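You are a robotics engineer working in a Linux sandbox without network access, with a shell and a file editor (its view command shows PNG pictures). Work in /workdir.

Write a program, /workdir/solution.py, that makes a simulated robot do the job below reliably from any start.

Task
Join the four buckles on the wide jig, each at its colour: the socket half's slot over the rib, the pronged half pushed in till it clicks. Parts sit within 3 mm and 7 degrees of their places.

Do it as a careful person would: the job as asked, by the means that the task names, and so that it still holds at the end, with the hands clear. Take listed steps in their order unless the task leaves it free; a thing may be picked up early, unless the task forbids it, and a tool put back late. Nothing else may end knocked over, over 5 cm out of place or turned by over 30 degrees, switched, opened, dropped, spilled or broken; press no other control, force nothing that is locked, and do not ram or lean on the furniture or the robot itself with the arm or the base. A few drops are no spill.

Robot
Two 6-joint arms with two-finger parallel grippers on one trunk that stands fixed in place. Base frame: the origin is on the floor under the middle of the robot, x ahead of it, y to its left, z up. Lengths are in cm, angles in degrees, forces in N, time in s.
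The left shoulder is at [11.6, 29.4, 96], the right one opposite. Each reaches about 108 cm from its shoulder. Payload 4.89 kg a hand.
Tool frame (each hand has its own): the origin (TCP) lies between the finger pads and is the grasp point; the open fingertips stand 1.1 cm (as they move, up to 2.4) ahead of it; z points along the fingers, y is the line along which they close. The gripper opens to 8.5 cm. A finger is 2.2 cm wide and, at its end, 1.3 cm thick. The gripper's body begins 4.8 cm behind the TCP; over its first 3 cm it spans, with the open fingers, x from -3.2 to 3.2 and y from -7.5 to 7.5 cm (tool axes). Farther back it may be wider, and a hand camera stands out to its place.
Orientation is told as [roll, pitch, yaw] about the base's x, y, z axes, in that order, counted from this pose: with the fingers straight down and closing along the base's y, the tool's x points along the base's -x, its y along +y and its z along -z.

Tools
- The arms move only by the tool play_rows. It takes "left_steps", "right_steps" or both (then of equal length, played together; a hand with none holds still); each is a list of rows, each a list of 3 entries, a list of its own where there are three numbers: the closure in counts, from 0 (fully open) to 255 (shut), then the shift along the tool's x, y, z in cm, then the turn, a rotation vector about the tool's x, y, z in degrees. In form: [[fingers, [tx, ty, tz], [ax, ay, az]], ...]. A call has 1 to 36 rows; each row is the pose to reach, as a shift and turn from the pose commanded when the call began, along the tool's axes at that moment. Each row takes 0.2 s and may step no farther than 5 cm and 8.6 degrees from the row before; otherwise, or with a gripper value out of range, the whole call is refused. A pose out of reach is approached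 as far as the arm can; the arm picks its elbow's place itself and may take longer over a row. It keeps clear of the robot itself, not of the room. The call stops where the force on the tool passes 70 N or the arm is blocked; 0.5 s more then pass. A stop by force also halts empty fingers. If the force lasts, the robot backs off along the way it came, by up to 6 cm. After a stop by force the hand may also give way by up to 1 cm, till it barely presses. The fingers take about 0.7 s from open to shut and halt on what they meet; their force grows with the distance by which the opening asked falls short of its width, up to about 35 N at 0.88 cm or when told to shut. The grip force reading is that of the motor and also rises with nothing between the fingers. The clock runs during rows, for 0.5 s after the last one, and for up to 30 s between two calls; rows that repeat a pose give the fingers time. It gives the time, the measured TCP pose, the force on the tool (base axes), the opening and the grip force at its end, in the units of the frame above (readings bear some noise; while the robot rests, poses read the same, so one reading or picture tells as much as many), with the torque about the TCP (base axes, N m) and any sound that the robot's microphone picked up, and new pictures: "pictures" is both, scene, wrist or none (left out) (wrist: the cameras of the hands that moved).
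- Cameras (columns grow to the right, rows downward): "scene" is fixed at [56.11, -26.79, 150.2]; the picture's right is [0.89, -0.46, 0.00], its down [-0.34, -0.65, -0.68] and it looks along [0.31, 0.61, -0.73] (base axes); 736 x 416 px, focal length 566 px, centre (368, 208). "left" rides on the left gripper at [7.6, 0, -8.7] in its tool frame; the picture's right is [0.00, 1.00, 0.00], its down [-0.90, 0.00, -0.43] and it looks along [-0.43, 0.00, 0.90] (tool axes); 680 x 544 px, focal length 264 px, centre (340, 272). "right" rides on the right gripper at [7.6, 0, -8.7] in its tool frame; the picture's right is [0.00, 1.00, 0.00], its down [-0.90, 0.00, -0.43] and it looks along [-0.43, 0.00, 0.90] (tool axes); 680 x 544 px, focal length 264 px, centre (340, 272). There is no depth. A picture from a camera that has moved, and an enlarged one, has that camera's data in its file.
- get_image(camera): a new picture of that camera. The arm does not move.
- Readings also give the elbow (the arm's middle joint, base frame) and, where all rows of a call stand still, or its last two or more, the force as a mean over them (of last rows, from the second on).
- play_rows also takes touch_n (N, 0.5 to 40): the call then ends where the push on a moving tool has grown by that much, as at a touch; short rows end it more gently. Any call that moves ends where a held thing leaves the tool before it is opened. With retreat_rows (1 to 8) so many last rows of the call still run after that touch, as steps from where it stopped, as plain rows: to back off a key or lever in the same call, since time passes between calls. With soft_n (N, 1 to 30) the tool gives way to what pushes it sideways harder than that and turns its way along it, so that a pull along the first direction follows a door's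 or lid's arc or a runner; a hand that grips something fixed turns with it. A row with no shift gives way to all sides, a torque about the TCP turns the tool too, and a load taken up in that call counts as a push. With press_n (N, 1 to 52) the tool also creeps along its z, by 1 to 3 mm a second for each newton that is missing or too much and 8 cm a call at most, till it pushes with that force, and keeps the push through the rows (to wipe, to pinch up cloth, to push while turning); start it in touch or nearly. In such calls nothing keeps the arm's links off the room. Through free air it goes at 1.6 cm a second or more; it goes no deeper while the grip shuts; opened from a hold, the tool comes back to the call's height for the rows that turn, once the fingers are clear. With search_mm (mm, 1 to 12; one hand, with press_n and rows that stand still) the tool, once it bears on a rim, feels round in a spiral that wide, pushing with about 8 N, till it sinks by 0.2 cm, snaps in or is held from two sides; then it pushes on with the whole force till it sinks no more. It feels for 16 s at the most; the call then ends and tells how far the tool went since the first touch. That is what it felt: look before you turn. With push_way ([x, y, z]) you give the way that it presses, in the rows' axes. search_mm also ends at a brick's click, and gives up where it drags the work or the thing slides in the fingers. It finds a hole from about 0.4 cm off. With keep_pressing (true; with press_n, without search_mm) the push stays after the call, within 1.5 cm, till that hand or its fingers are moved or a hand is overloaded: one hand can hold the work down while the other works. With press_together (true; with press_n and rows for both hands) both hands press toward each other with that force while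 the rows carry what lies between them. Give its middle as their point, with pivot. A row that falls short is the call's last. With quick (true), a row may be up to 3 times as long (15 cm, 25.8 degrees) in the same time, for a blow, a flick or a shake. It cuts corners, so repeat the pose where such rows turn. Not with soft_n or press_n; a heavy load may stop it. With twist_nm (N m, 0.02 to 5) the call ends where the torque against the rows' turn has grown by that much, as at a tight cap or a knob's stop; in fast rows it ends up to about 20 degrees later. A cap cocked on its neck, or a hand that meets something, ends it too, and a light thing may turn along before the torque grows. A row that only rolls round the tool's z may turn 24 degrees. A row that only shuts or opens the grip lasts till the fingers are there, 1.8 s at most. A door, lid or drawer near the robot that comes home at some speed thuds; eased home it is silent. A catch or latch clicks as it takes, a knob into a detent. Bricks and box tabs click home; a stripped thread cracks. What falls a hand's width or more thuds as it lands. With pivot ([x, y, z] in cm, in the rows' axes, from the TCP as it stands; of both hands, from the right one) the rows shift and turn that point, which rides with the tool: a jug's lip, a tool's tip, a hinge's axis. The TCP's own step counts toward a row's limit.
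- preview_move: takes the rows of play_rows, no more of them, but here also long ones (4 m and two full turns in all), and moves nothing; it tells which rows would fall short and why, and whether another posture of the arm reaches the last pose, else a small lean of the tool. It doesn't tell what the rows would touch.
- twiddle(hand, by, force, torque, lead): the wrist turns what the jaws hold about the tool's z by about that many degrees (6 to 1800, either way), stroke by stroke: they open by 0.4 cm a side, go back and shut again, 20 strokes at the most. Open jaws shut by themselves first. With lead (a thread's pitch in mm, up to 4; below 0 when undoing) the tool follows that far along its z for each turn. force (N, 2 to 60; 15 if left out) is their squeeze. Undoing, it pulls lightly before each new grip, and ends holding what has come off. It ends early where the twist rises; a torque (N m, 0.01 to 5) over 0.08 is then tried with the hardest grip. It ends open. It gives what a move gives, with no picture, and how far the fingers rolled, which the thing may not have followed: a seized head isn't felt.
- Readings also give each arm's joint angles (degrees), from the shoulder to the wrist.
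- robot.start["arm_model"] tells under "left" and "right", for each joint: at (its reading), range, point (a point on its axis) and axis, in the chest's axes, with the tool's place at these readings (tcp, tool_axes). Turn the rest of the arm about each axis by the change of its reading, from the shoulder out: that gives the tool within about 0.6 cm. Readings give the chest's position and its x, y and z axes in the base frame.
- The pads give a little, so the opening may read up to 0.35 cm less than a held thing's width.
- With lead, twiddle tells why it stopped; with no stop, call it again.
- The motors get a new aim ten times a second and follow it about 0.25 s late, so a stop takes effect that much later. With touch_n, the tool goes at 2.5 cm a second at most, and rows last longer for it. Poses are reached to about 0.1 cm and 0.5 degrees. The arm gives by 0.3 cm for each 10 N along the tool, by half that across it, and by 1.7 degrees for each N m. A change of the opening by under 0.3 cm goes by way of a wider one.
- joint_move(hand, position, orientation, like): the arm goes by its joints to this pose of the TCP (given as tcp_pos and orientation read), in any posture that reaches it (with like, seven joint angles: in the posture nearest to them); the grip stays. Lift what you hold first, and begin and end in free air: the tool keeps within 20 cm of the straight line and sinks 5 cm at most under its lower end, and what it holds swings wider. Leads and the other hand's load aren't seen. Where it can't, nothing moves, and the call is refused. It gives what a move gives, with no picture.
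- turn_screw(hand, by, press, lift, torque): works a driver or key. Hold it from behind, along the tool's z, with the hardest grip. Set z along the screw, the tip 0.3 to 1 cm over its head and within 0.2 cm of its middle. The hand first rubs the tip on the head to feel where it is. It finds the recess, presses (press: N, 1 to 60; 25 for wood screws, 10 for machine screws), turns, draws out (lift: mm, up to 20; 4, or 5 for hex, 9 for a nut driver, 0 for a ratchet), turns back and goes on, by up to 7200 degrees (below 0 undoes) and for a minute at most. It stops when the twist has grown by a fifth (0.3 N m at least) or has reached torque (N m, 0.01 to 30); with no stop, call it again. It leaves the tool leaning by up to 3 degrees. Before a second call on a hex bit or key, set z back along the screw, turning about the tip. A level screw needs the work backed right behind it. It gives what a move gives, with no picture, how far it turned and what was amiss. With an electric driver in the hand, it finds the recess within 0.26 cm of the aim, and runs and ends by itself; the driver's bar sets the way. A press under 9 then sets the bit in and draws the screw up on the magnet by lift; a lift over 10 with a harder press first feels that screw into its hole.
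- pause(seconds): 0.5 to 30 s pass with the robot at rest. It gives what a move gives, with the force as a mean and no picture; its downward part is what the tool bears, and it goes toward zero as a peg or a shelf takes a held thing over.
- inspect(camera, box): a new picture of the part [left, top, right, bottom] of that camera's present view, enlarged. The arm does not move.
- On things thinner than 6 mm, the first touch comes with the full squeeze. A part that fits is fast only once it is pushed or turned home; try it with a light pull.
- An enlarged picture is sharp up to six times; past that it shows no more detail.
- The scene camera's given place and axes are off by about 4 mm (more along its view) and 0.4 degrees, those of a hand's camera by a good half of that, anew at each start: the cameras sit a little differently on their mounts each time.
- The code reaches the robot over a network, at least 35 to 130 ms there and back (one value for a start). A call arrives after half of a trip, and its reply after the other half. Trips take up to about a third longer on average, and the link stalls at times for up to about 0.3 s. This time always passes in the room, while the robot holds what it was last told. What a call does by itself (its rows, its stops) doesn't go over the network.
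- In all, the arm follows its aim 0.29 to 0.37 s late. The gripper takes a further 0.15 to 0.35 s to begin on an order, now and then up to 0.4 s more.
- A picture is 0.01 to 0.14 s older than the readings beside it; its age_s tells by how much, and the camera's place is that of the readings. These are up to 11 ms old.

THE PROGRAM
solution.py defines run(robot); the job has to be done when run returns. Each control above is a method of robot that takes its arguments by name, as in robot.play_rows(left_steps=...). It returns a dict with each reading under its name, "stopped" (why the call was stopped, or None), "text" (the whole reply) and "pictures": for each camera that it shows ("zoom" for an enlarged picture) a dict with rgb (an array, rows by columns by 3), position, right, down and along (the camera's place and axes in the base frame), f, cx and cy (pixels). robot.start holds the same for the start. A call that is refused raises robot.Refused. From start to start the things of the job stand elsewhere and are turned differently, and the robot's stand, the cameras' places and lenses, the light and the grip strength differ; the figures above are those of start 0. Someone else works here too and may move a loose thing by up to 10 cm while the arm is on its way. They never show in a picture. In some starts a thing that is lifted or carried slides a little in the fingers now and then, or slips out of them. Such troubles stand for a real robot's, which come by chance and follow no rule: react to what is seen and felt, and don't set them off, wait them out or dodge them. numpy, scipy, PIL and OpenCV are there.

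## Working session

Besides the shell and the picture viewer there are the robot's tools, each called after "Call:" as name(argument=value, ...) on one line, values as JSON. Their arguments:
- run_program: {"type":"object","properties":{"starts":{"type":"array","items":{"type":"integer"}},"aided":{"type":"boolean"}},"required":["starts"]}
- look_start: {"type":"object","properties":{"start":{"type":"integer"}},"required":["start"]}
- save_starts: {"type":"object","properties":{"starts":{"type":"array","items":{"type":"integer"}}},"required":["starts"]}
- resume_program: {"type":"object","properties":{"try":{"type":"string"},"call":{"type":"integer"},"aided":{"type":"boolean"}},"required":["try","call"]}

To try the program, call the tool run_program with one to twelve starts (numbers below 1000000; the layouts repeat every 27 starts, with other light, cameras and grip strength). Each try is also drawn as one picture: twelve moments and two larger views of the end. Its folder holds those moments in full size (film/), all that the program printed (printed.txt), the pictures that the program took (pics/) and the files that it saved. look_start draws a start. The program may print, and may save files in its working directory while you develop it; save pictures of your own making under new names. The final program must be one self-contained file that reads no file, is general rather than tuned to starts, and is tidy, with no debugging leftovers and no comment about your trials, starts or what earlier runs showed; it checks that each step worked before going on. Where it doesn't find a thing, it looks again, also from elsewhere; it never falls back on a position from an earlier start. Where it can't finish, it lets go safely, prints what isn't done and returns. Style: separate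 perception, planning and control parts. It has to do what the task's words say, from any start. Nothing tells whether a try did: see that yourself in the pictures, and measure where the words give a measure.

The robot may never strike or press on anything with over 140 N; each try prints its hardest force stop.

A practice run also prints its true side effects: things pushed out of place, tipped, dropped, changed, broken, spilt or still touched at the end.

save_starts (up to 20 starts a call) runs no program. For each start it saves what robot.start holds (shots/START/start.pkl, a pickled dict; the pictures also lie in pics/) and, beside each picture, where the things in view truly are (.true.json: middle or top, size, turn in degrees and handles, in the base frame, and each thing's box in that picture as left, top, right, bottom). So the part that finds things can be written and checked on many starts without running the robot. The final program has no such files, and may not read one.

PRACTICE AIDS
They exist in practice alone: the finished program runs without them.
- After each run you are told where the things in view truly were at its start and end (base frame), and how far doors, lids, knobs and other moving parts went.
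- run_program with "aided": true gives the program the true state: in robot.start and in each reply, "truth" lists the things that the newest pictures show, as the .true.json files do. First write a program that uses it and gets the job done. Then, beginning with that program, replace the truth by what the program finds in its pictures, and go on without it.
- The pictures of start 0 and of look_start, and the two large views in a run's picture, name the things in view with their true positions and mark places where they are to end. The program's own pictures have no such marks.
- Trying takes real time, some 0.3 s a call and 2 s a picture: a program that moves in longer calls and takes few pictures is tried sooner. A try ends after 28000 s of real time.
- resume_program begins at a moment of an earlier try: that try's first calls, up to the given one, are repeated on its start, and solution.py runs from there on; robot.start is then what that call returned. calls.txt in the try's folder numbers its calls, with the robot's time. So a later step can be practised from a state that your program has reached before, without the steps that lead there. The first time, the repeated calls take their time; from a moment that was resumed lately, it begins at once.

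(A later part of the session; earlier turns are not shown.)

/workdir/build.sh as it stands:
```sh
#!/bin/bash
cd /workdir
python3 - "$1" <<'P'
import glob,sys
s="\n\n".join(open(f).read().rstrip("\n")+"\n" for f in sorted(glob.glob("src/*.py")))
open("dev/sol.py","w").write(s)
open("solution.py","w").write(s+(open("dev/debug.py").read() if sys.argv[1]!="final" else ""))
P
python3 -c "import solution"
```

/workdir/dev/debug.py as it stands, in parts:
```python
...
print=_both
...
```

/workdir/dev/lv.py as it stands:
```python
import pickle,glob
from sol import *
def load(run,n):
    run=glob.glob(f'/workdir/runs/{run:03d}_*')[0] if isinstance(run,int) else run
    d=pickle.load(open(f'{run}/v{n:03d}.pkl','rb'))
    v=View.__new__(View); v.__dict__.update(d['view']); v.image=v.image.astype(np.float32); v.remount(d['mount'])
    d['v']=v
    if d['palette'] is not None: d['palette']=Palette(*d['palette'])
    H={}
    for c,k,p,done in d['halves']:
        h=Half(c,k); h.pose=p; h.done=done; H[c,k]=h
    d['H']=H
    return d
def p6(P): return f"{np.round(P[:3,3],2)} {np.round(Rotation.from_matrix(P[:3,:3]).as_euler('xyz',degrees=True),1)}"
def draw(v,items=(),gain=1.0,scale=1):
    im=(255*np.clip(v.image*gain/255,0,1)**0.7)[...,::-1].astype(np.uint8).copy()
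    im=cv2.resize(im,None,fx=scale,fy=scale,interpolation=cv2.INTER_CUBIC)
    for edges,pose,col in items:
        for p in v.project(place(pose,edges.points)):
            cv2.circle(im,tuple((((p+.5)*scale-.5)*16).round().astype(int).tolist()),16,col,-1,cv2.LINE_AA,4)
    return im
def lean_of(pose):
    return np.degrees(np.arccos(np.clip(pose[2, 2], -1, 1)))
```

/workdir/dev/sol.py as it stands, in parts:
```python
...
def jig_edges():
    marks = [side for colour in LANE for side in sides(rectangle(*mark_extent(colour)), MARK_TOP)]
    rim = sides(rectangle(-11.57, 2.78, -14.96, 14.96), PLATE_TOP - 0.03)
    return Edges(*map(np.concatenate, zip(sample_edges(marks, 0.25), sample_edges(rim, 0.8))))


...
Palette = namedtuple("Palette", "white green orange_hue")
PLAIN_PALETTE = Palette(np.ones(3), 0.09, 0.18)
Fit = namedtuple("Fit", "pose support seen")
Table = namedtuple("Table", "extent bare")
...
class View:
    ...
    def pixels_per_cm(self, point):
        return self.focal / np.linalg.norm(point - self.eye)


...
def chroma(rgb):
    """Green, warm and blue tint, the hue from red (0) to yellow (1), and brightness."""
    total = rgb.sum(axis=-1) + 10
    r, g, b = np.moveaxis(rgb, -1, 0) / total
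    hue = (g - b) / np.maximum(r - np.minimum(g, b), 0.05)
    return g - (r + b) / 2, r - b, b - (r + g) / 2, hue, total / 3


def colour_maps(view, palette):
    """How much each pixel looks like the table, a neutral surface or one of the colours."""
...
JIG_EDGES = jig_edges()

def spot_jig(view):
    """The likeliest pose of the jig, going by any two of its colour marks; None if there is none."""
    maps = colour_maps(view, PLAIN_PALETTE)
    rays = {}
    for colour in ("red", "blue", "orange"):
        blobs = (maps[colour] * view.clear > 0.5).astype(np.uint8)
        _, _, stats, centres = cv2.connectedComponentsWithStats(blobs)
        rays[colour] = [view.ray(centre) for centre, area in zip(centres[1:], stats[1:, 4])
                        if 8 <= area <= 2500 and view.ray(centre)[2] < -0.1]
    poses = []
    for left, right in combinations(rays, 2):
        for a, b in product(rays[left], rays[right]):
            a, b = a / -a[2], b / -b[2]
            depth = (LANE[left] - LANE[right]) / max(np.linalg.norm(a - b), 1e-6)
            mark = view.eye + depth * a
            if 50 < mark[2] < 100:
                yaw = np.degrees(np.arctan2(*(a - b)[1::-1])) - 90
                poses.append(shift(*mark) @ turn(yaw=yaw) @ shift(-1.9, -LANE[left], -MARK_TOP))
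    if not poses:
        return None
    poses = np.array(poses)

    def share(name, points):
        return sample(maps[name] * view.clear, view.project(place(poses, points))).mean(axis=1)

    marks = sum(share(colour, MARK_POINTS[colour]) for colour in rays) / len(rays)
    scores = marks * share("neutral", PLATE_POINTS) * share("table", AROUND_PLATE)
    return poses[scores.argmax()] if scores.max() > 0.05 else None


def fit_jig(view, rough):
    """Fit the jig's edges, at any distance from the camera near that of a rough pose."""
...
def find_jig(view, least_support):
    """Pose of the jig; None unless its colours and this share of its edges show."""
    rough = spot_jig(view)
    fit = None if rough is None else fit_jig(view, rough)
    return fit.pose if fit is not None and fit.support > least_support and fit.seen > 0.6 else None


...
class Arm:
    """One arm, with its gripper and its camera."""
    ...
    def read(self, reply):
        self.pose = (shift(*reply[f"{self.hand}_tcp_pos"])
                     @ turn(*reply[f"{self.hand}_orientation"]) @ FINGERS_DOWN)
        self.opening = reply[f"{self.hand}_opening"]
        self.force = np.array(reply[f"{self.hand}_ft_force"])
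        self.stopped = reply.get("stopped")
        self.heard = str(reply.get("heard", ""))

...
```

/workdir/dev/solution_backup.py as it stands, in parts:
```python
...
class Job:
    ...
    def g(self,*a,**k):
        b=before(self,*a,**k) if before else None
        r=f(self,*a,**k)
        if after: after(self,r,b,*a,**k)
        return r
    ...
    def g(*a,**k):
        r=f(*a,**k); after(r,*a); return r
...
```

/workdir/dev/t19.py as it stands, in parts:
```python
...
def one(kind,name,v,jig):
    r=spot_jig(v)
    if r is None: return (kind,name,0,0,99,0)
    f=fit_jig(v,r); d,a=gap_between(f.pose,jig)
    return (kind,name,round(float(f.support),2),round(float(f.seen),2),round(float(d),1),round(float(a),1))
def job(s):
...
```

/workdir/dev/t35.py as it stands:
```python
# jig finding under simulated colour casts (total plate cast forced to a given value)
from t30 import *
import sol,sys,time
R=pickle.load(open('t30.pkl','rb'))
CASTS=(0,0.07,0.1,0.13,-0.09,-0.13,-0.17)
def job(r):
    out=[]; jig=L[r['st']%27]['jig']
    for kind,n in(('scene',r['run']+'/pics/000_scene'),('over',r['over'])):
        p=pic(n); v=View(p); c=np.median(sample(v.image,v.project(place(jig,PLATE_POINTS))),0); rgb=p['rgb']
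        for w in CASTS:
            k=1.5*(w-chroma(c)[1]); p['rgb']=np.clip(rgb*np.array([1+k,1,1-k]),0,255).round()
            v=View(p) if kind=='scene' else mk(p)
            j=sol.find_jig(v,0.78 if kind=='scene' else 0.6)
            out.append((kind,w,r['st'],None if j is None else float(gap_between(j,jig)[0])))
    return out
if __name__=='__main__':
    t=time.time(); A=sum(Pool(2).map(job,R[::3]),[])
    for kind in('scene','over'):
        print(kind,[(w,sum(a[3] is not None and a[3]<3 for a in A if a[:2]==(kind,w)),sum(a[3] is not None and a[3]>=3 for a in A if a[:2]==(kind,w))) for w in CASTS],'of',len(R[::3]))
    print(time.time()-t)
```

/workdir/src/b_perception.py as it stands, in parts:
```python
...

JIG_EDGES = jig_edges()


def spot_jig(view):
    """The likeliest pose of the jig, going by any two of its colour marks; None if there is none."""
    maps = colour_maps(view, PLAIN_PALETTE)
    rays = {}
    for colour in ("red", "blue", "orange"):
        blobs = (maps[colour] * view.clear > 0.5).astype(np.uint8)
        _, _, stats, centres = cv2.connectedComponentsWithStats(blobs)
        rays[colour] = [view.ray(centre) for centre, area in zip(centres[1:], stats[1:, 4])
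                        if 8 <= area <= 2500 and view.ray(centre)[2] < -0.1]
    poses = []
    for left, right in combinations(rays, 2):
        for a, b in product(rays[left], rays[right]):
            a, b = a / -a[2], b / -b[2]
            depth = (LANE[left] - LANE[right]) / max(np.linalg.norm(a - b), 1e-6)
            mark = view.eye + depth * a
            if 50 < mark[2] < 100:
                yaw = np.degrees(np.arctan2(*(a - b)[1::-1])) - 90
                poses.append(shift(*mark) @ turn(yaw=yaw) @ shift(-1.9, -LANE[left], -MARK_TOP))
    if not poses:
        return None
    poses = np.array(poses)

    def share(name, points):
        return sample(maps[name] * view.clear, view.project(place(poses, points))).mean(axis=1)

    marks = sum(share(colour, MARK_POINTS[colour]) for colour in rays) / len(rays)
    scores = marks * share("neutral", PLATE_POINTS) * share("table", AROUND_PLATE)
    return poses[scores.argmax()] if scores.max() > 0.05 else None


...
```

```bash
cd /workdir; cp dev/sol.py dev/sol_v3.py; python3 - <<'E'
p='src/b_perception.py'; s=open(p).read()
def rep(a,b):
    global s
    assert s.count(a)==1,a
    s=s.replace(a,b)
rep('PLAIN_PALETTE = Palette(np.ones(3), 0.09, 0.18)\n','ROUGH_PALETTES = [Palette(np.array([1 + cast, 1, 1 - cast]), 0.09, 0.18) for cast in (0, 0.12, -0.12)]\n')
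rep('''def spot_jig(view):
    """The likeliest pose of the jig, going by any two of its colour marks; None if there is none."""
    maps = colour_maps(view, PLAIN_PALETTE)
''','''def spot_jig(view, palette):
    """Score and pose of the likeliest jig, going by any two of its colour marks."""
    maps = colour_maps(view, palette)
''')
rep('''    if not poses:
        return None
    poses = np.array(poses)
''','''    if not poses:
        return 0.0, None
    poses = np.array(poses)
''')
rep('''    return poses[scores.argmax()] if scores.max() > 0.05 else None
''','''    return scores.max(), poses[scores.argmax()]
''')
rep('''    rough = spot_jig(view)
    fit = None if rough is None else fit_jig(view, rough)
    return fit.pose if fit is not None and fit.support > least_support and fit.seen > 0.6 else None
''','''    score, rough = max((spot_jig(view, palette) for palette in ROUGH_PALETTES), key=lambda pair: pair[0])
    if score < 0.05:
        return None
    fit = fit_jig(view, rough)
    return fit.pose if fit.support > least_support and fit.seen > 0.6 else None
''')
open(p,'w').write(s)
p='dev/t19.py'; s=open(p).read()
rep('''    r=spot_jig(v)
    if r is None:''','''    sc,r=max((spot_jig(v,p) for p in ROUGH_PALETTES),key=lambda x:x[0])
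    if sc<0.05:''')
open(p,'w').write(s)
E
grep -n PLAIN_PALETTE -r src dev/debug.py dev/inject.py; ./build.sh dev; cd dev; sed -i 's/^CASTS=.*/CASTS=(0,0.07,0.13,0.17,-0.09,-0.17,-0.21)/' t35.py; python3 t35.py; time python3 t19.py
```

```text
scene [(0, 26, 0), (0.07, 27, 0), (0.13, 27, 0), (0.17, 27, 0), (-0.09, 26, 0), (-0.17, 26, 0), (-0.21, 25, 0)] of 33
over [(0, 33, 0), (0.07, 33, 0), (0.13, 33, 0), (0.17, 33, 0), (-0.09, 33, 0), (-0.17, 33, 0), (-0.21, 33, 0)] of 33
165.5579137802124
scene 90 true 85 lowest [(9, 0.62, 1.0, 0.5), (303, 0.63, 1.0, 1.0), (70001, 0.71, 1.0, 1.4), (211, 0.74, 1.0, 1.9), (204, 0.76, 1.0, 0.3), (218, 0.78, 1.0, 0.3), (219, 0.8, 1.0, 0.6), (232, 0.81, 1.0, 0.2), (70020, 0.82, 1.0, 0.8), (234, 0.83, 1.0, 1.5)] least seen [(0, 0.93, 1.0, 1.5), (1, 1.0, 1.0, 0.8), (2, 0.94, 1.0, 0.4), (3, 0.92, 1.0, 0.6), (4, 0.95, 1.0, 1.2)]
    false [(302, 0.69, 1.0, 11.5), (70011, 0.52, 1.0, 40.7), (70002, 0.47, 1.0, 71.9), (70006, 0.47, 1.0, 13.3), (22, 0.45, 1.0, 40.9)]
hand 180 true 67 lowest [(70014, 0.78, 0.98, 0.5), (213, 0.8, 1.0, 0.6), (211, 0.83, 0.77, 0.6), (214, 0.83, 0.97, 0.8), (13, 0.85, 0.79, 0.5), (237, 0.86, 1.0, 0.3), (228, 0.87, 1.0, 0.6), (402, 0.88, 0.79, 0.6), (215, 0.89, 0.69, 0.3), (225, 0.89, 0.88, 0.7)] least seen [(12, 0.98, 0.67, 0.6), (25, 0.99, 0.67, 0.5), (70011, 0.99, 0.67, 1.0), (215, 0.89, 0.69, 0.3), (70002, 0.9, 0.74, 0.7)]
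    false [(234, 0.71, 0.98, 38.3), (216, 0.59, 0.65, 14.9), (13, 0.52, 0.95, 26.4), (9, 0.5, 1.0, 29.4), (234, 0.48, 0.73, 29.8), (22, 0.47, 0.95, 56.6), (10, 0.45, 0.77, 40.9), (208, 0.44, 0.83, 48.0)]
views 32 true 13 lowest [(316, 0.85, 1.0, 0.5), (301, 0.89, 1.0, 0.4), (324, 0.93, 1.0, 0.5), (32, 0.94, 1.0, 0.7), (36, 0.95, 1.0, 1.2), (29, 0.96, 1.0, 0.4), (38, 0.97, 1.0, 0.6), (33, 0.98, 1.0, 0.5), (34, 0.98, 1.0, 0.7), (300, 0.98, 1.0, 0.6)] least seen [(29, 0.96, 1.0, 0.4), (32, 0.94, 1.0, 0.7), (33, 0.98, 1.0, 0.5), (34, 0.98, 1.0, 0.7), (36, 0.95, 1.0, 1.2)]
    false [(306, 0.54, 0.94, 53.2), (36, 0.5, 1.0, 42.8), (34, 0.47, 1.0, 55.6), (301, 0.47, 1.0, 54.9), (300, 0.46, 1.0, 41.9), (32, 0.44, 1.0, 45.6), (33, 0.44, 1.0, 57.7), (40, 0.44, 0.94, 34.6)]
overlook_jig 51 true 51 lowest [(40, 0.89, 0.95, 0.2), (2, 0.92, 1.0, 0.2), (301, 0.92, 1.0, 0.3), (6, 0.93, 0.96, 0.5), (13, 0.94, 1.0, 0.4), (35, 0.94, 0.99, 0.4), (324, 0.95, 1.0, 0.4), (31, 0.96, 1.0, 0.4), (32, 0.97, 1.0, 0.5), (34, 0.97, 1.0, 0.5)] least seen [(302, 1.0, 0.76, 0.7), (20, 1.0, 0.88, 0.3), (11, 1.0, 0.95, 0.4), (28, 1.0, 0.95, 0.8), (40, 0.89, 0.95, 0.2)]
    false []
no start picture passes [9, 219, 302, 70001]
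real	2m15.797s
user	3m37.586s
sys	0m30.350s
```

Call:
save_starts(starts=[70021,70022,70023,70024,70025,70026,70027,70028,70029,70030,70031,70032,70033,70034,70035,70036,70037,70038,70039,70040])

```text
shots/70021: start.pkl, pics/000_scene.true.json, pics/000_right.true.json, pics/000_left.true.json
shots/70022: start.pkl, pics/000_scene.true.json, pics/000_right.true.json, pics/000_left.true.json
shots/70023: start.pkl, pics/000_scene.true.json, pics/000_right.true.json, pics/000_left.true.json
shots/70024: start.pkl, pics/000_scene.true.json, pics/000_right.true.json, pics/000_left.true.json
shots/70025: start.pkl, pics/000_scene.true.json, pics/000_right.true.json, pics/000_left.true.json
shots/70026: start.pkl, pics/000_scene.true.json, pics/000_right.true.json, pics/000_left.true.json
shots/70027: start.pkl, pics/000_scene.true.json, pics/000_right.true.json, pics/000_left.true.json
shots/70028: start.pkl, pics/000_scene.true.json, pics/000_right.true.json, pics/000_left.true.json
shots/70029: start.pkl, pics/000_scene.true.json, pics/000_right.true.json, pics/000_left.true.json
shots/70030: start.pkl, pics/000_scene.true.json, pics/000_right.true.json, pics/000_left.true.json
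shots/70031: start.pkl, pics/000_scene.true.json, pics/000_right.true.json, pics/000_left.true.json
shots/70032: start.pkl, pics/000_scene.true.json, pics/000_right.true.json, pics/000_left.true.json
shots/70033: start.pkl, pics/000_scene.true.json, pics/000_right.true.json, pics/000_left.true.json
shots/70034: start.pkl, pics/000_scene.true.json, pics/000_right.true.json, pics/000_left.true.json
shots/70035: start.pkl, pics/000_scene.true.json, pics/000_right.true.json, pics/000_left.true.json
shots/70036: start.pkl, pics/000_scene.true.json, pics/000_right.true.json, pics/000_left.true.json
shots/70037: start.pkl, pics/000_scene.true.json, pics/000_right.true.json, pics/000_left.true.json
shots/70038: start.pkl, pics/000_scene.true.json, pics/000_right.true.json, pics/000_left.true.json
shots/70039: start.pkl, pics/000_scene.true.json, pics/000_right.true.json, pics/000_left.true.json
shots/70040: start.pkl, pics/000_scene.true.json, pics/000_right.true.json, pics/000_left.true.json
```

Call:
save_starts(starts=[70041,70042,70043,70044,70045,70046,70047,70048,70049,70050,70051,70052,70053,70054,70055,70056,70057,70058,70059,70060])

```text
shots/70041: start.pkl, pics/000_scene.true.json, pics/000_right.true.json, pics/000_left.true.json
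shots/70042: start.pkl, pics/000_scene.true.json, pics/000_right.true.json, pics/000_left.true.json
shots/70043: start.pkl, pics/000_scene.true.json, pics/000_right.true.json, pics/000_left.true.json
shots/70044: start.pkl, pics/000_scene.true.json, pics/000_right.true.json, pics/000_left.true.json
shots/70045: start.pkl, pics/000_scene.true.json, pics/000_right.true.json, pics/000_left.true.json
shots/70046: start.pkl, pics/000_scene.true.json, pics/000_right.true.json, pics/000_left.true.json
shots/70047: start.pkl, pics/000_scene.true.json, pics/000_right.true.json, pics/000_left.true.json
shots/70048: start.pkl, pics/000_scene.true.json, pics/000_right.true.json, pics/000_left.true.json
shots/70049: start.pkl, pics/000_scene.true.json, pics/000_right.true.json, pics/000_left.true.json
shots/70050: start.pkl, pics/000_scene.true.json, pics/000_right.true.json, pics/000_left.true.json
shots/70051: start.pkl, pics/000_scene.true.json, pics/000_right.true.json, pics/000_left.true.json
shots/70052: start.pkl, pics/000_scene.true.json, pics/000_right.true.json, pics/000_left.true.json
shots/70053: start.pkl, pics/000_scene.true.json, pics/000_right.true.json, pics/000_left.true.json
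shots/70054: start.pkl, pics/000_scene.true.json, pics/000_right.true.json, pics/000_left.true.json
shots/70055: start.pkl, pics/000_scene.true.json, pics/000_right.true.json, pics/000_left.true.json
shots/70056: start.pkl, pics/000_scene.true.json, pics/000_right.true.json, pics/000_left.true.json
shots/70057: start.pkl, pics/000_scene.true.json, pics/000_right.true.json, pics/000_left.true.json
shots/70058: start.pkl, pics/000_scene.true.json, pics/000_right.true.json, pics/000_left.true.json
shots/70059: start.pkl, pics/000_scene.true.json, pics/000_right.true.json, pics/000_left.true.json
shots/70060: start.pkl, pics/000_scene.true.json, pics/000_right.true.json, pics/000_left.true.json
```

Call:
save_starts(starts=[70061,70062,70063,70064,70065,70066,70067,70068,70069,70070,70071,70072,70073,70074,70075,70076,70077,70078,70079,70080])

```text
shots/70061: start.pkl, pics/000_scene.true.json, pics/000_right.true.json, pics/000_left.true.json
shots/70062: start.pkl, pics/000_scene.true.json, pics/000_right.true.json, pics/000_left.true.json
shots/70063: start.pkl, pics/000_scene.true.json, pics/000_right.true.json, pics/000_left.true.json
shots/70064: start.pkl, pics/000_scene.true.json, pics/000_right.true.json, pics/000_left.true.json
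shots/70065: start.pkl, pics/000_scene.true.json, pics/000_right.true.json, pics/000_left.true.json
shots/70066: start.pkl, pics/000_scene.true.json, pics/000_right.true.json, pics/000_left.true.json
shots/70067: start.pkl, pics/000_scene.true.json, pics/000_right.true.json, pics/000_left.true.json
shots/70068: start.pkl, pics/000_scene.true.json, pics/000_right.true.json, pics/000_left.true.json
shots/70069: start.pkl, pics/000_scene.true.json, pics/000_right.true.json, pics/000_left.true.json
shots/70070: start.pkl, pics/000_scene.true.json, pics/000_right.true.json, pics/000_left.true.json
shots/70071: start.pkl, pics/000_scene.true.json, pics/000_right.true.json, pics/000_left.true.json
shots/70072: start.pkl, pics/000_scene.true.json, pics/000_right.true.json, pics/000_left.true.json
shots/70073: start.pkl, pics/000_scene.true.json, pics/000_right.true.json, pics/000_left.true.json
shots/70074: start.pkl, pics/000_scene.true.json, pics/000_right.true.json, pics/000_left.true.json
shots/70075: start.pkl, pics/000_scene.true.json, pics/000_right.true.json, pics/000_left.true.json
shots/70076: start.pkl, pics/000_scene.true.json, pics/000_right.true.json, pics/000_left.true.json
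shots/70077: start.pkl, pics/000_scene.true.json, pics/000_right.true.json, pics/000_left.true.json
shots/70078: start.pkl, pics/000_scene.true.json, pics/000_right.true.json, pics/000_left.true.json
shots/70079: start.pkl, pics/000_scene.true.json, pics/000_right.true.json, pics/000_left.true.json
shots/70080: start.pkl, pics/000_scene.true.json, pics/000_right.true.json, pics/000_left.true.json
```

```bash
cd /workdir/dev; python3 - <<'E'
s=open('t19.py').read()
s=s.replace("return (kind,name,0,0,99,0)","return (kind,name,0,0,99,0,0,0)").replace("round(float(d),1),round(float(a),1))","round(float(d),1),round(float(a),1),round(float(sc),2),round(float(f.pose[2,3]),1))")
open('t19.py','w').write(s)
E
python3 t19.py | tail -1; python3 - <<'E'
import pickle,numpy as np
A=pickle.load(open('t19.pkl','rb'))
for kind in('scene','hand','views','overlook_jig'):
    T=[a for a in A if a[0]==kind and a[4]<3]; F=[a for a in A if a[0]==kind and 3<=a[4]<99]
    print(kind,len(T),'true scores',np.sort([a[6] for a in T])[:10],np.median([a[6] for a in T]))
    print('   false',len(F),[(a[1],a[2],a[4],a[6],a[7]) for a in sorted(F,key=lambda a:-a[2])[:9]])
    print('   false by score',[(a[1],a[2],a[4],a[6]) for a in sorted(F,key=lambda a:-a[6])[:6]])
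E
```

```text
no start picture passes [9, 219, 302, 70001, 70031]
scene 141 true scores [0.26 0.31 0.37 0.38 0.4  0.43 0.45 0.46 0.47 0.48] 0.91
   false 8 [(302, 0.69, 11.5, 0.36, 65.4), (70038, 0.62, 5.0, 0.17, 77.7), (70011, 0.52, 40.7, 0.32, 88.6), (70060, 0.51, 57.9, 0.35, 43.6), (70002, 0.47, 71.9, 0.13, 113.6), (70006, 0.47, 13.3, 0.17, 76.1), (22, 0.45, 40.9, 0.15, 92.5), (70056, 0.44, 51.8, 0.1, 40.4)]
   false by score [(302, 0.69, 11.5, 0.36), (70060, 0.51, 57.9, 0.35), (70011, 0.52, 40.7, 0.32), (70006, 0.47, 13.3, 0.17), (70038, 0.62, 5.0, 0.17), (22, 0.45, 40.9, 0.15)]
hand 114 true scores [0.1  0.14 0.21 0.21 0.23 0.23 0.25 0.25 0.26 0.29] 0.595
   false 174 [(234, 0.71, 38.3, 0.32, 59.8), (216, 0.59, 14.9, 0.08, 72.8), (70030, 0.54, 23.4, 0.14, 80.4), (13, 0.52, 26.4, 0.05, 61.9), (9, 0.5, 29.4, 0.09, 67.0), (70051, 0.5, 10.4, 0.13, 64.6), (70078, 0.49, 21.1, 0.09, 56.7), (234, 0.48, 29.8, 0.08, 77.6), (70072, 0.48, 47.9, 0.09, 86.9)]
   false by score [(230, 0.37, 39.3, 0.34), (222, 0.37, 33.8, 0.33), (234, 0.71, 38.3, 0.32), (70054, 0.44, 32.8, 0.32), (70031, 0.3, 12.1, 0.23), (236, 0.3, 13.2, 0.22)]
views 13 true scores [0.45 0.61 0.71 0.72 0.73 0.74 0.79 0.8  0.81 0.84] 0.79
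   false 19 [(306, 0.54, 53.2, 0.14, 91.7), (36, 0.5, 42.8, 0.19, 90.4), (34, 0.47, 55.6, 0.14, 82.9), (301, 0.47, 54.9, 0.11, 82.9), (300, 0.46, 41.9, 0.17, 89.6), (32, 0.44, 45.6, 0.14, 76.7), (33, 0.44, 57.7, 0.12, 83.0), (40, 0.44, 34.6, 0.22, 87.4), (316, 0.44, 23.6, 0.32, 78.8)]
   false by score [(27, 0.36, 19.1, 0.33), (324, 0.44, 22.5, 0.33), (316, 0.44, 23.6, 0.32), (40, 0.44, 34.6, 0.22), (38, 0.32, 26.2, 0.2), (36, 0.5, 42.8, 0.19)]
overlook_jig 51 true scores [0.36 0.36 0.5  0.51 0.52 0.57 0.6  0.64 0.67 0.68] 0.75
   false 0 []
   false by score []
```

```bash
cd /workdir/dev; cat > t36.py <<'E'
from lv import *
class R: pass
r=R(); r.start=pickle.load(open('../shots/234/start.pkl','rb')); ims=[]
for h in('left','right'):
    v=Arm(r,h).first_view
    sc,p=max((spot_jig(v,p) for p in ROUGH_PALETTES),key=lambda x:x[0]); f=fit_jig(v,p); print(h,sc,f.support,f.seen,p6(f.pose),v.pixels_per_cm(f.pose[:3,3]))
    ims.append(draw(v,[(JIG_EDGES,f.pose,(0,255,255))]))
cv2.imwrite('t36.png',np.hstack(ims))
E
python3 t36.py
```

```text
left 0.078441165 0.47692307692307695 0.7330827067669173 [ 76.18 -17.53  77.61] [  0.    0.  -74.6] 5.148136940019348
right 0.32241756 0.7088122605363985 0.981203007518797 [126.97 -54.71  59.78] [  0.    0.  -33.2] 2.7467294523997974
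```

View /workdir/dev/t36.png

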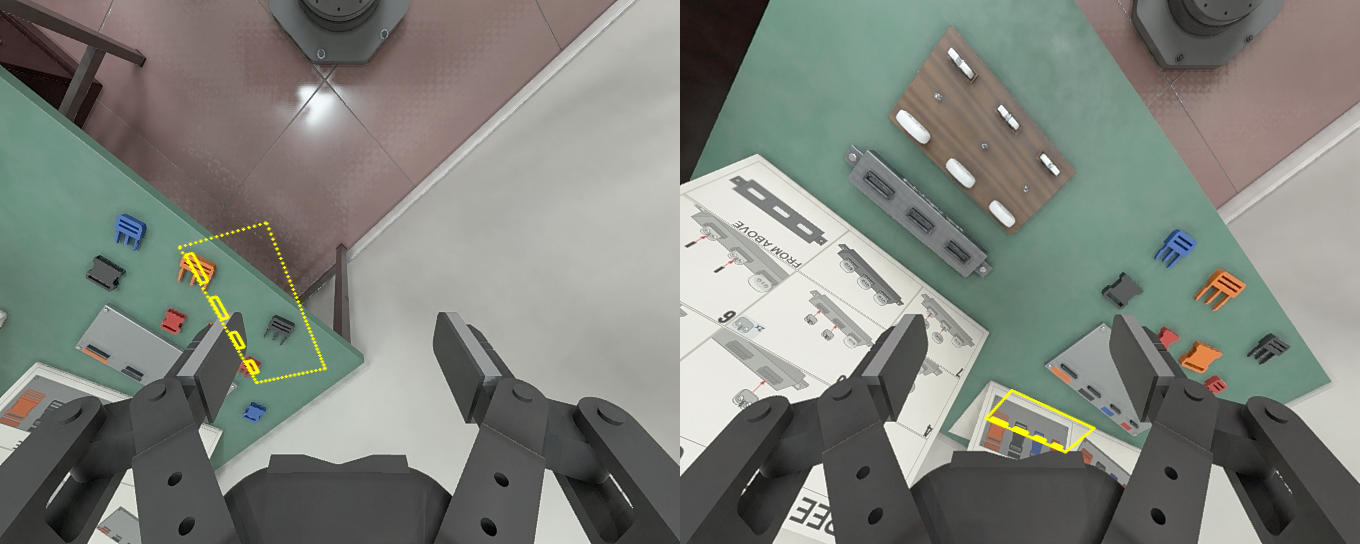

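```bash
cd /workdir; python3 - <<'E'
def edit(p,pairs):
    s=open(p).read()
    for a,b in pairs:
        assert s.count(a)==1,a
        s=s.replace(a,b)
    open(p,'w').write(s)
edit('src/b_perception.py',[('''JIG_EDGES = jig_edges()

''','''JIG_EDGES = jig_edges()
SHOULDERS = np.array([(11.6, 29.4, 96.0), (11.6, -29.4, 96.0)])
REACH = 108.0


def on_a_bench_in_reach(point):
    """Whether the jig could stand here; its small picture on the instruction card seems far off."""
    return 50 < point[2] < 100 and np.linalg.norm(SHOULDERS - point, axis=1).min() < REACH

'''),('if 50 < mark[2] < 100:','if on_a_bench_in_reach(mark):')])
E
./build.sh dev; cd dev; cp t19.pkl t19_old.pkl; python3 t19.py | tail -1; python3 - <<'E'
import pickle,numpy as np
A=pickle.load(open('t19.pkl','rb')); B=pickle.load(open('t19_old.pkl','rb'))
ok=lambda a:a[2]>0.78 and a[3]>0.6
print('lost',[(a,b) for a,b in zip(A,B) if ok(b) and not ok(a)]); print('won',[(a[:2]) for a,b in zip(A,B) if ok(a) and not ok(b)])
for kind in('scene','hand','views','overlook_jig'):
    T=[a for a in A if a[0]==kind and a[4]<3]; F=[a for a in A if a[0]==kind and 3<=a[4]<99]
    print(kind,len(T),'false',len(F),[(a[1],a[2],a[4],a[6],a[7]) for a in sorted(F,key=lambda a:-a[2])[:5]])
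E
```

```text
no start picture passes [9, 219, 302, 70001, 70031]
lost []
won [('hand', 222), ('hand', 230), ('hand', 234), ('hand', 70054)]
scene 141 false 8 [(302, 0.69, 11.5, 0.36, 65.4), (70038, 0.62, 5.0, 0.17, 77.7), (70011, 0.52, 40.7, 0.32, 88.6), (70002, 0.47, 71.9, 0.13, 113.6), (70006, 0.47, 13.3, 0.17, 76.1)]
hand 118 false 170 [(216, 0.59, 14.9, 0.08, 72.8), (70030, 0.54, 23.4, 0.14, 80.4), (13, 0.52, 26.4, 0.05, 61.9), (9, 0.5, 29.4, 0.09, 67.0), (70051, 0.5, 10.4, 0.13, 64.6)]
views 13 false 19 [(306, 0.54, 53.2, 0.14, 91.7), (36, 0.5, 42.8, 0.19, 90.4), (34, 0.47, 55.6, 0.14, 82.9), (301, 0.47, 54.9, 0.11, 82.9), (300, 0.46, 41.9, 0.17, 89.6)]
overlook_jig 51 false 0 []
```

```bash
cd /workdir/dev; cat > t37.py <<'E'
# extreme light / camera quality among saved but unrun starts (working hand's camera)
from lv import *
L=pickle.load(open('layouts.pkl','rb'))
class R: pass
rows=[]
for s in list(range(200,240))+list(range(70001,70081)):
    r=R(); r.start=pickle.load(open(f'../shots/{s}/start.pkl','rb'))
    h='left' if s%27 in(0,3,8,13,19) else 'right'; v=Arm(r,h).first_view
    m=colour_maps(v,ROUGH_PALETTES[0]); t=cv2.erode((m['table']*v.clear>0.8).astype(np.uint8),np.ones((7,7)))>0
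    if t.sum()<500: continue
    c=np.median(v.image[t],0); g=v.image[...,1]
    noise=np.median(abs(g-cv2.GaussianBlur(g,(0,0),1.5))[t])/c[1]
    G=np.hypot(*np.gradient(g)); G2=np.hypot(*np.gradient(cv2.GaussianBlur(g,(0,0),1.5))); k=G2>np.percentile(G2,99)
    rows.append((s,c[1],chroma(c)[1],noise*100,np.mean(G[k])/np.mean(G2[k]),np.percentile(g[t],98)))
A=np.array(rows); print(len(A))
for k,n in enumerate(('bright','warm','noise','sharp','peak'),1):
    o=np.argsort(A[:,k]); print(n,'median',np.median(A[:,k]).round(3),'low',[(int(A[i,0]),round(float(A[i,k]),3)) for i in o[:3]],'high',[(int(A[i,0]),round(float(A[i,k]),3)) for i in o[-3:]])
E
python3 t37.py
```

```text
120
bright median 111.0 low [(223, 86.0), (235, 87.0), (219, 88.0)] high [(70045, 146.0), (70047, 149.0), (70070, 154.0)]
warm median -0.05 low [(226, -0.123), (70030, -0.093), (70046, -0.091)] high [(235, -0.013), (70080, -0.007), (70044, -0.007)]
noise median 0.492 low [(70045, 0.372), (70070, 0.378), (221, 0.404)] high [(216, 0.671), (208, 0.714), (235, 0.748)]
sharp median 1.796 low [(70041, 1.432), (70057, 1.441), (70031, 1.476)] high [(70018, 2.196), (70077, 2.196), (70022, 2.212)]
peak median 132.0 low [(70003, 99.0), (219, 100.0), (70065, 104.0)] high [(70045, 175.0), (221, 179.0), (70025, 187.0)]
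```

```bash
cd /workdir; ./build.sh final; cp solution.py dev/final_v4.py; md5sum solution.py; diff dev/final_v3.py solution.py; python3 -m pyflakes solution.py 2>&1 | head
```

```text
15b21a00b96302c9b4e7e26fcbaa1eef  solution.py
258c258
< PLAIN_PALETTE = Palette(np.ones(3), 0.09, 0.18)
---
> ROUGH_PALETTES = [Palette(np.array([1 + cast, 1, 1 - cast]), 0.09, 0.18) for cast in (0, 0.12, -0.12)]
495a496,497
> SHOULDERS = np.array([(11.6, 29.4, 96.0), (11.6, -29.4, 96.0)])
> REACH = 108.0
498,500c500,507
< def spot_jig(view):
<     """The likeliest pose of the jig, going by any two of its colour marks; None if there is none."""
<     maps = colour_maps(view, PLAIN_PALETTE)
---
> def on_a_bench_in_reach(point):
>     """Whether the jig could stand here; its small picture on the instruction card seems far off."""
>     return 50 < point[2] < 100 and np.linalg.norm(SHOULDERS - point, axis=1).min() < REACH
> 
> 
> def spot_jig(view, palette):
>     """Score and pose of the likeliest jig, going by any two of its colour marks."""
>     maps = colour_maps(view, palette)
513c520
<             if 50 < mark[2] < 100:
---
>             if on_a_bench_in_reach(mark):
517c524
<         return None
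---
>         return 0.0, None
525c532
<     return poses[scores.argmax()] if scores.max() > 0.05 else None
---
>     return scores.max(), poses[scores.argmax()]
542,544c549,553
<     rough = spot_jig(view)
<     fit = None if rough is None else fit_jig(view, rough)
<     return fit.pose if fit is not None and fit.support > least_support and fit.seen > 0.6 else None
---
>     score, rough = max((spot_jig(view, palette) for palette in ROUGH_PALETTES), key=lambda pair: pair[0])
>     if score < 0.05:
>         return None
>     fit = fit_jig(view, rough)
>     return fit.pose if fit.support > least_support and fit.seen > 0.6 else None
python3.13: No module named pyflakes
```

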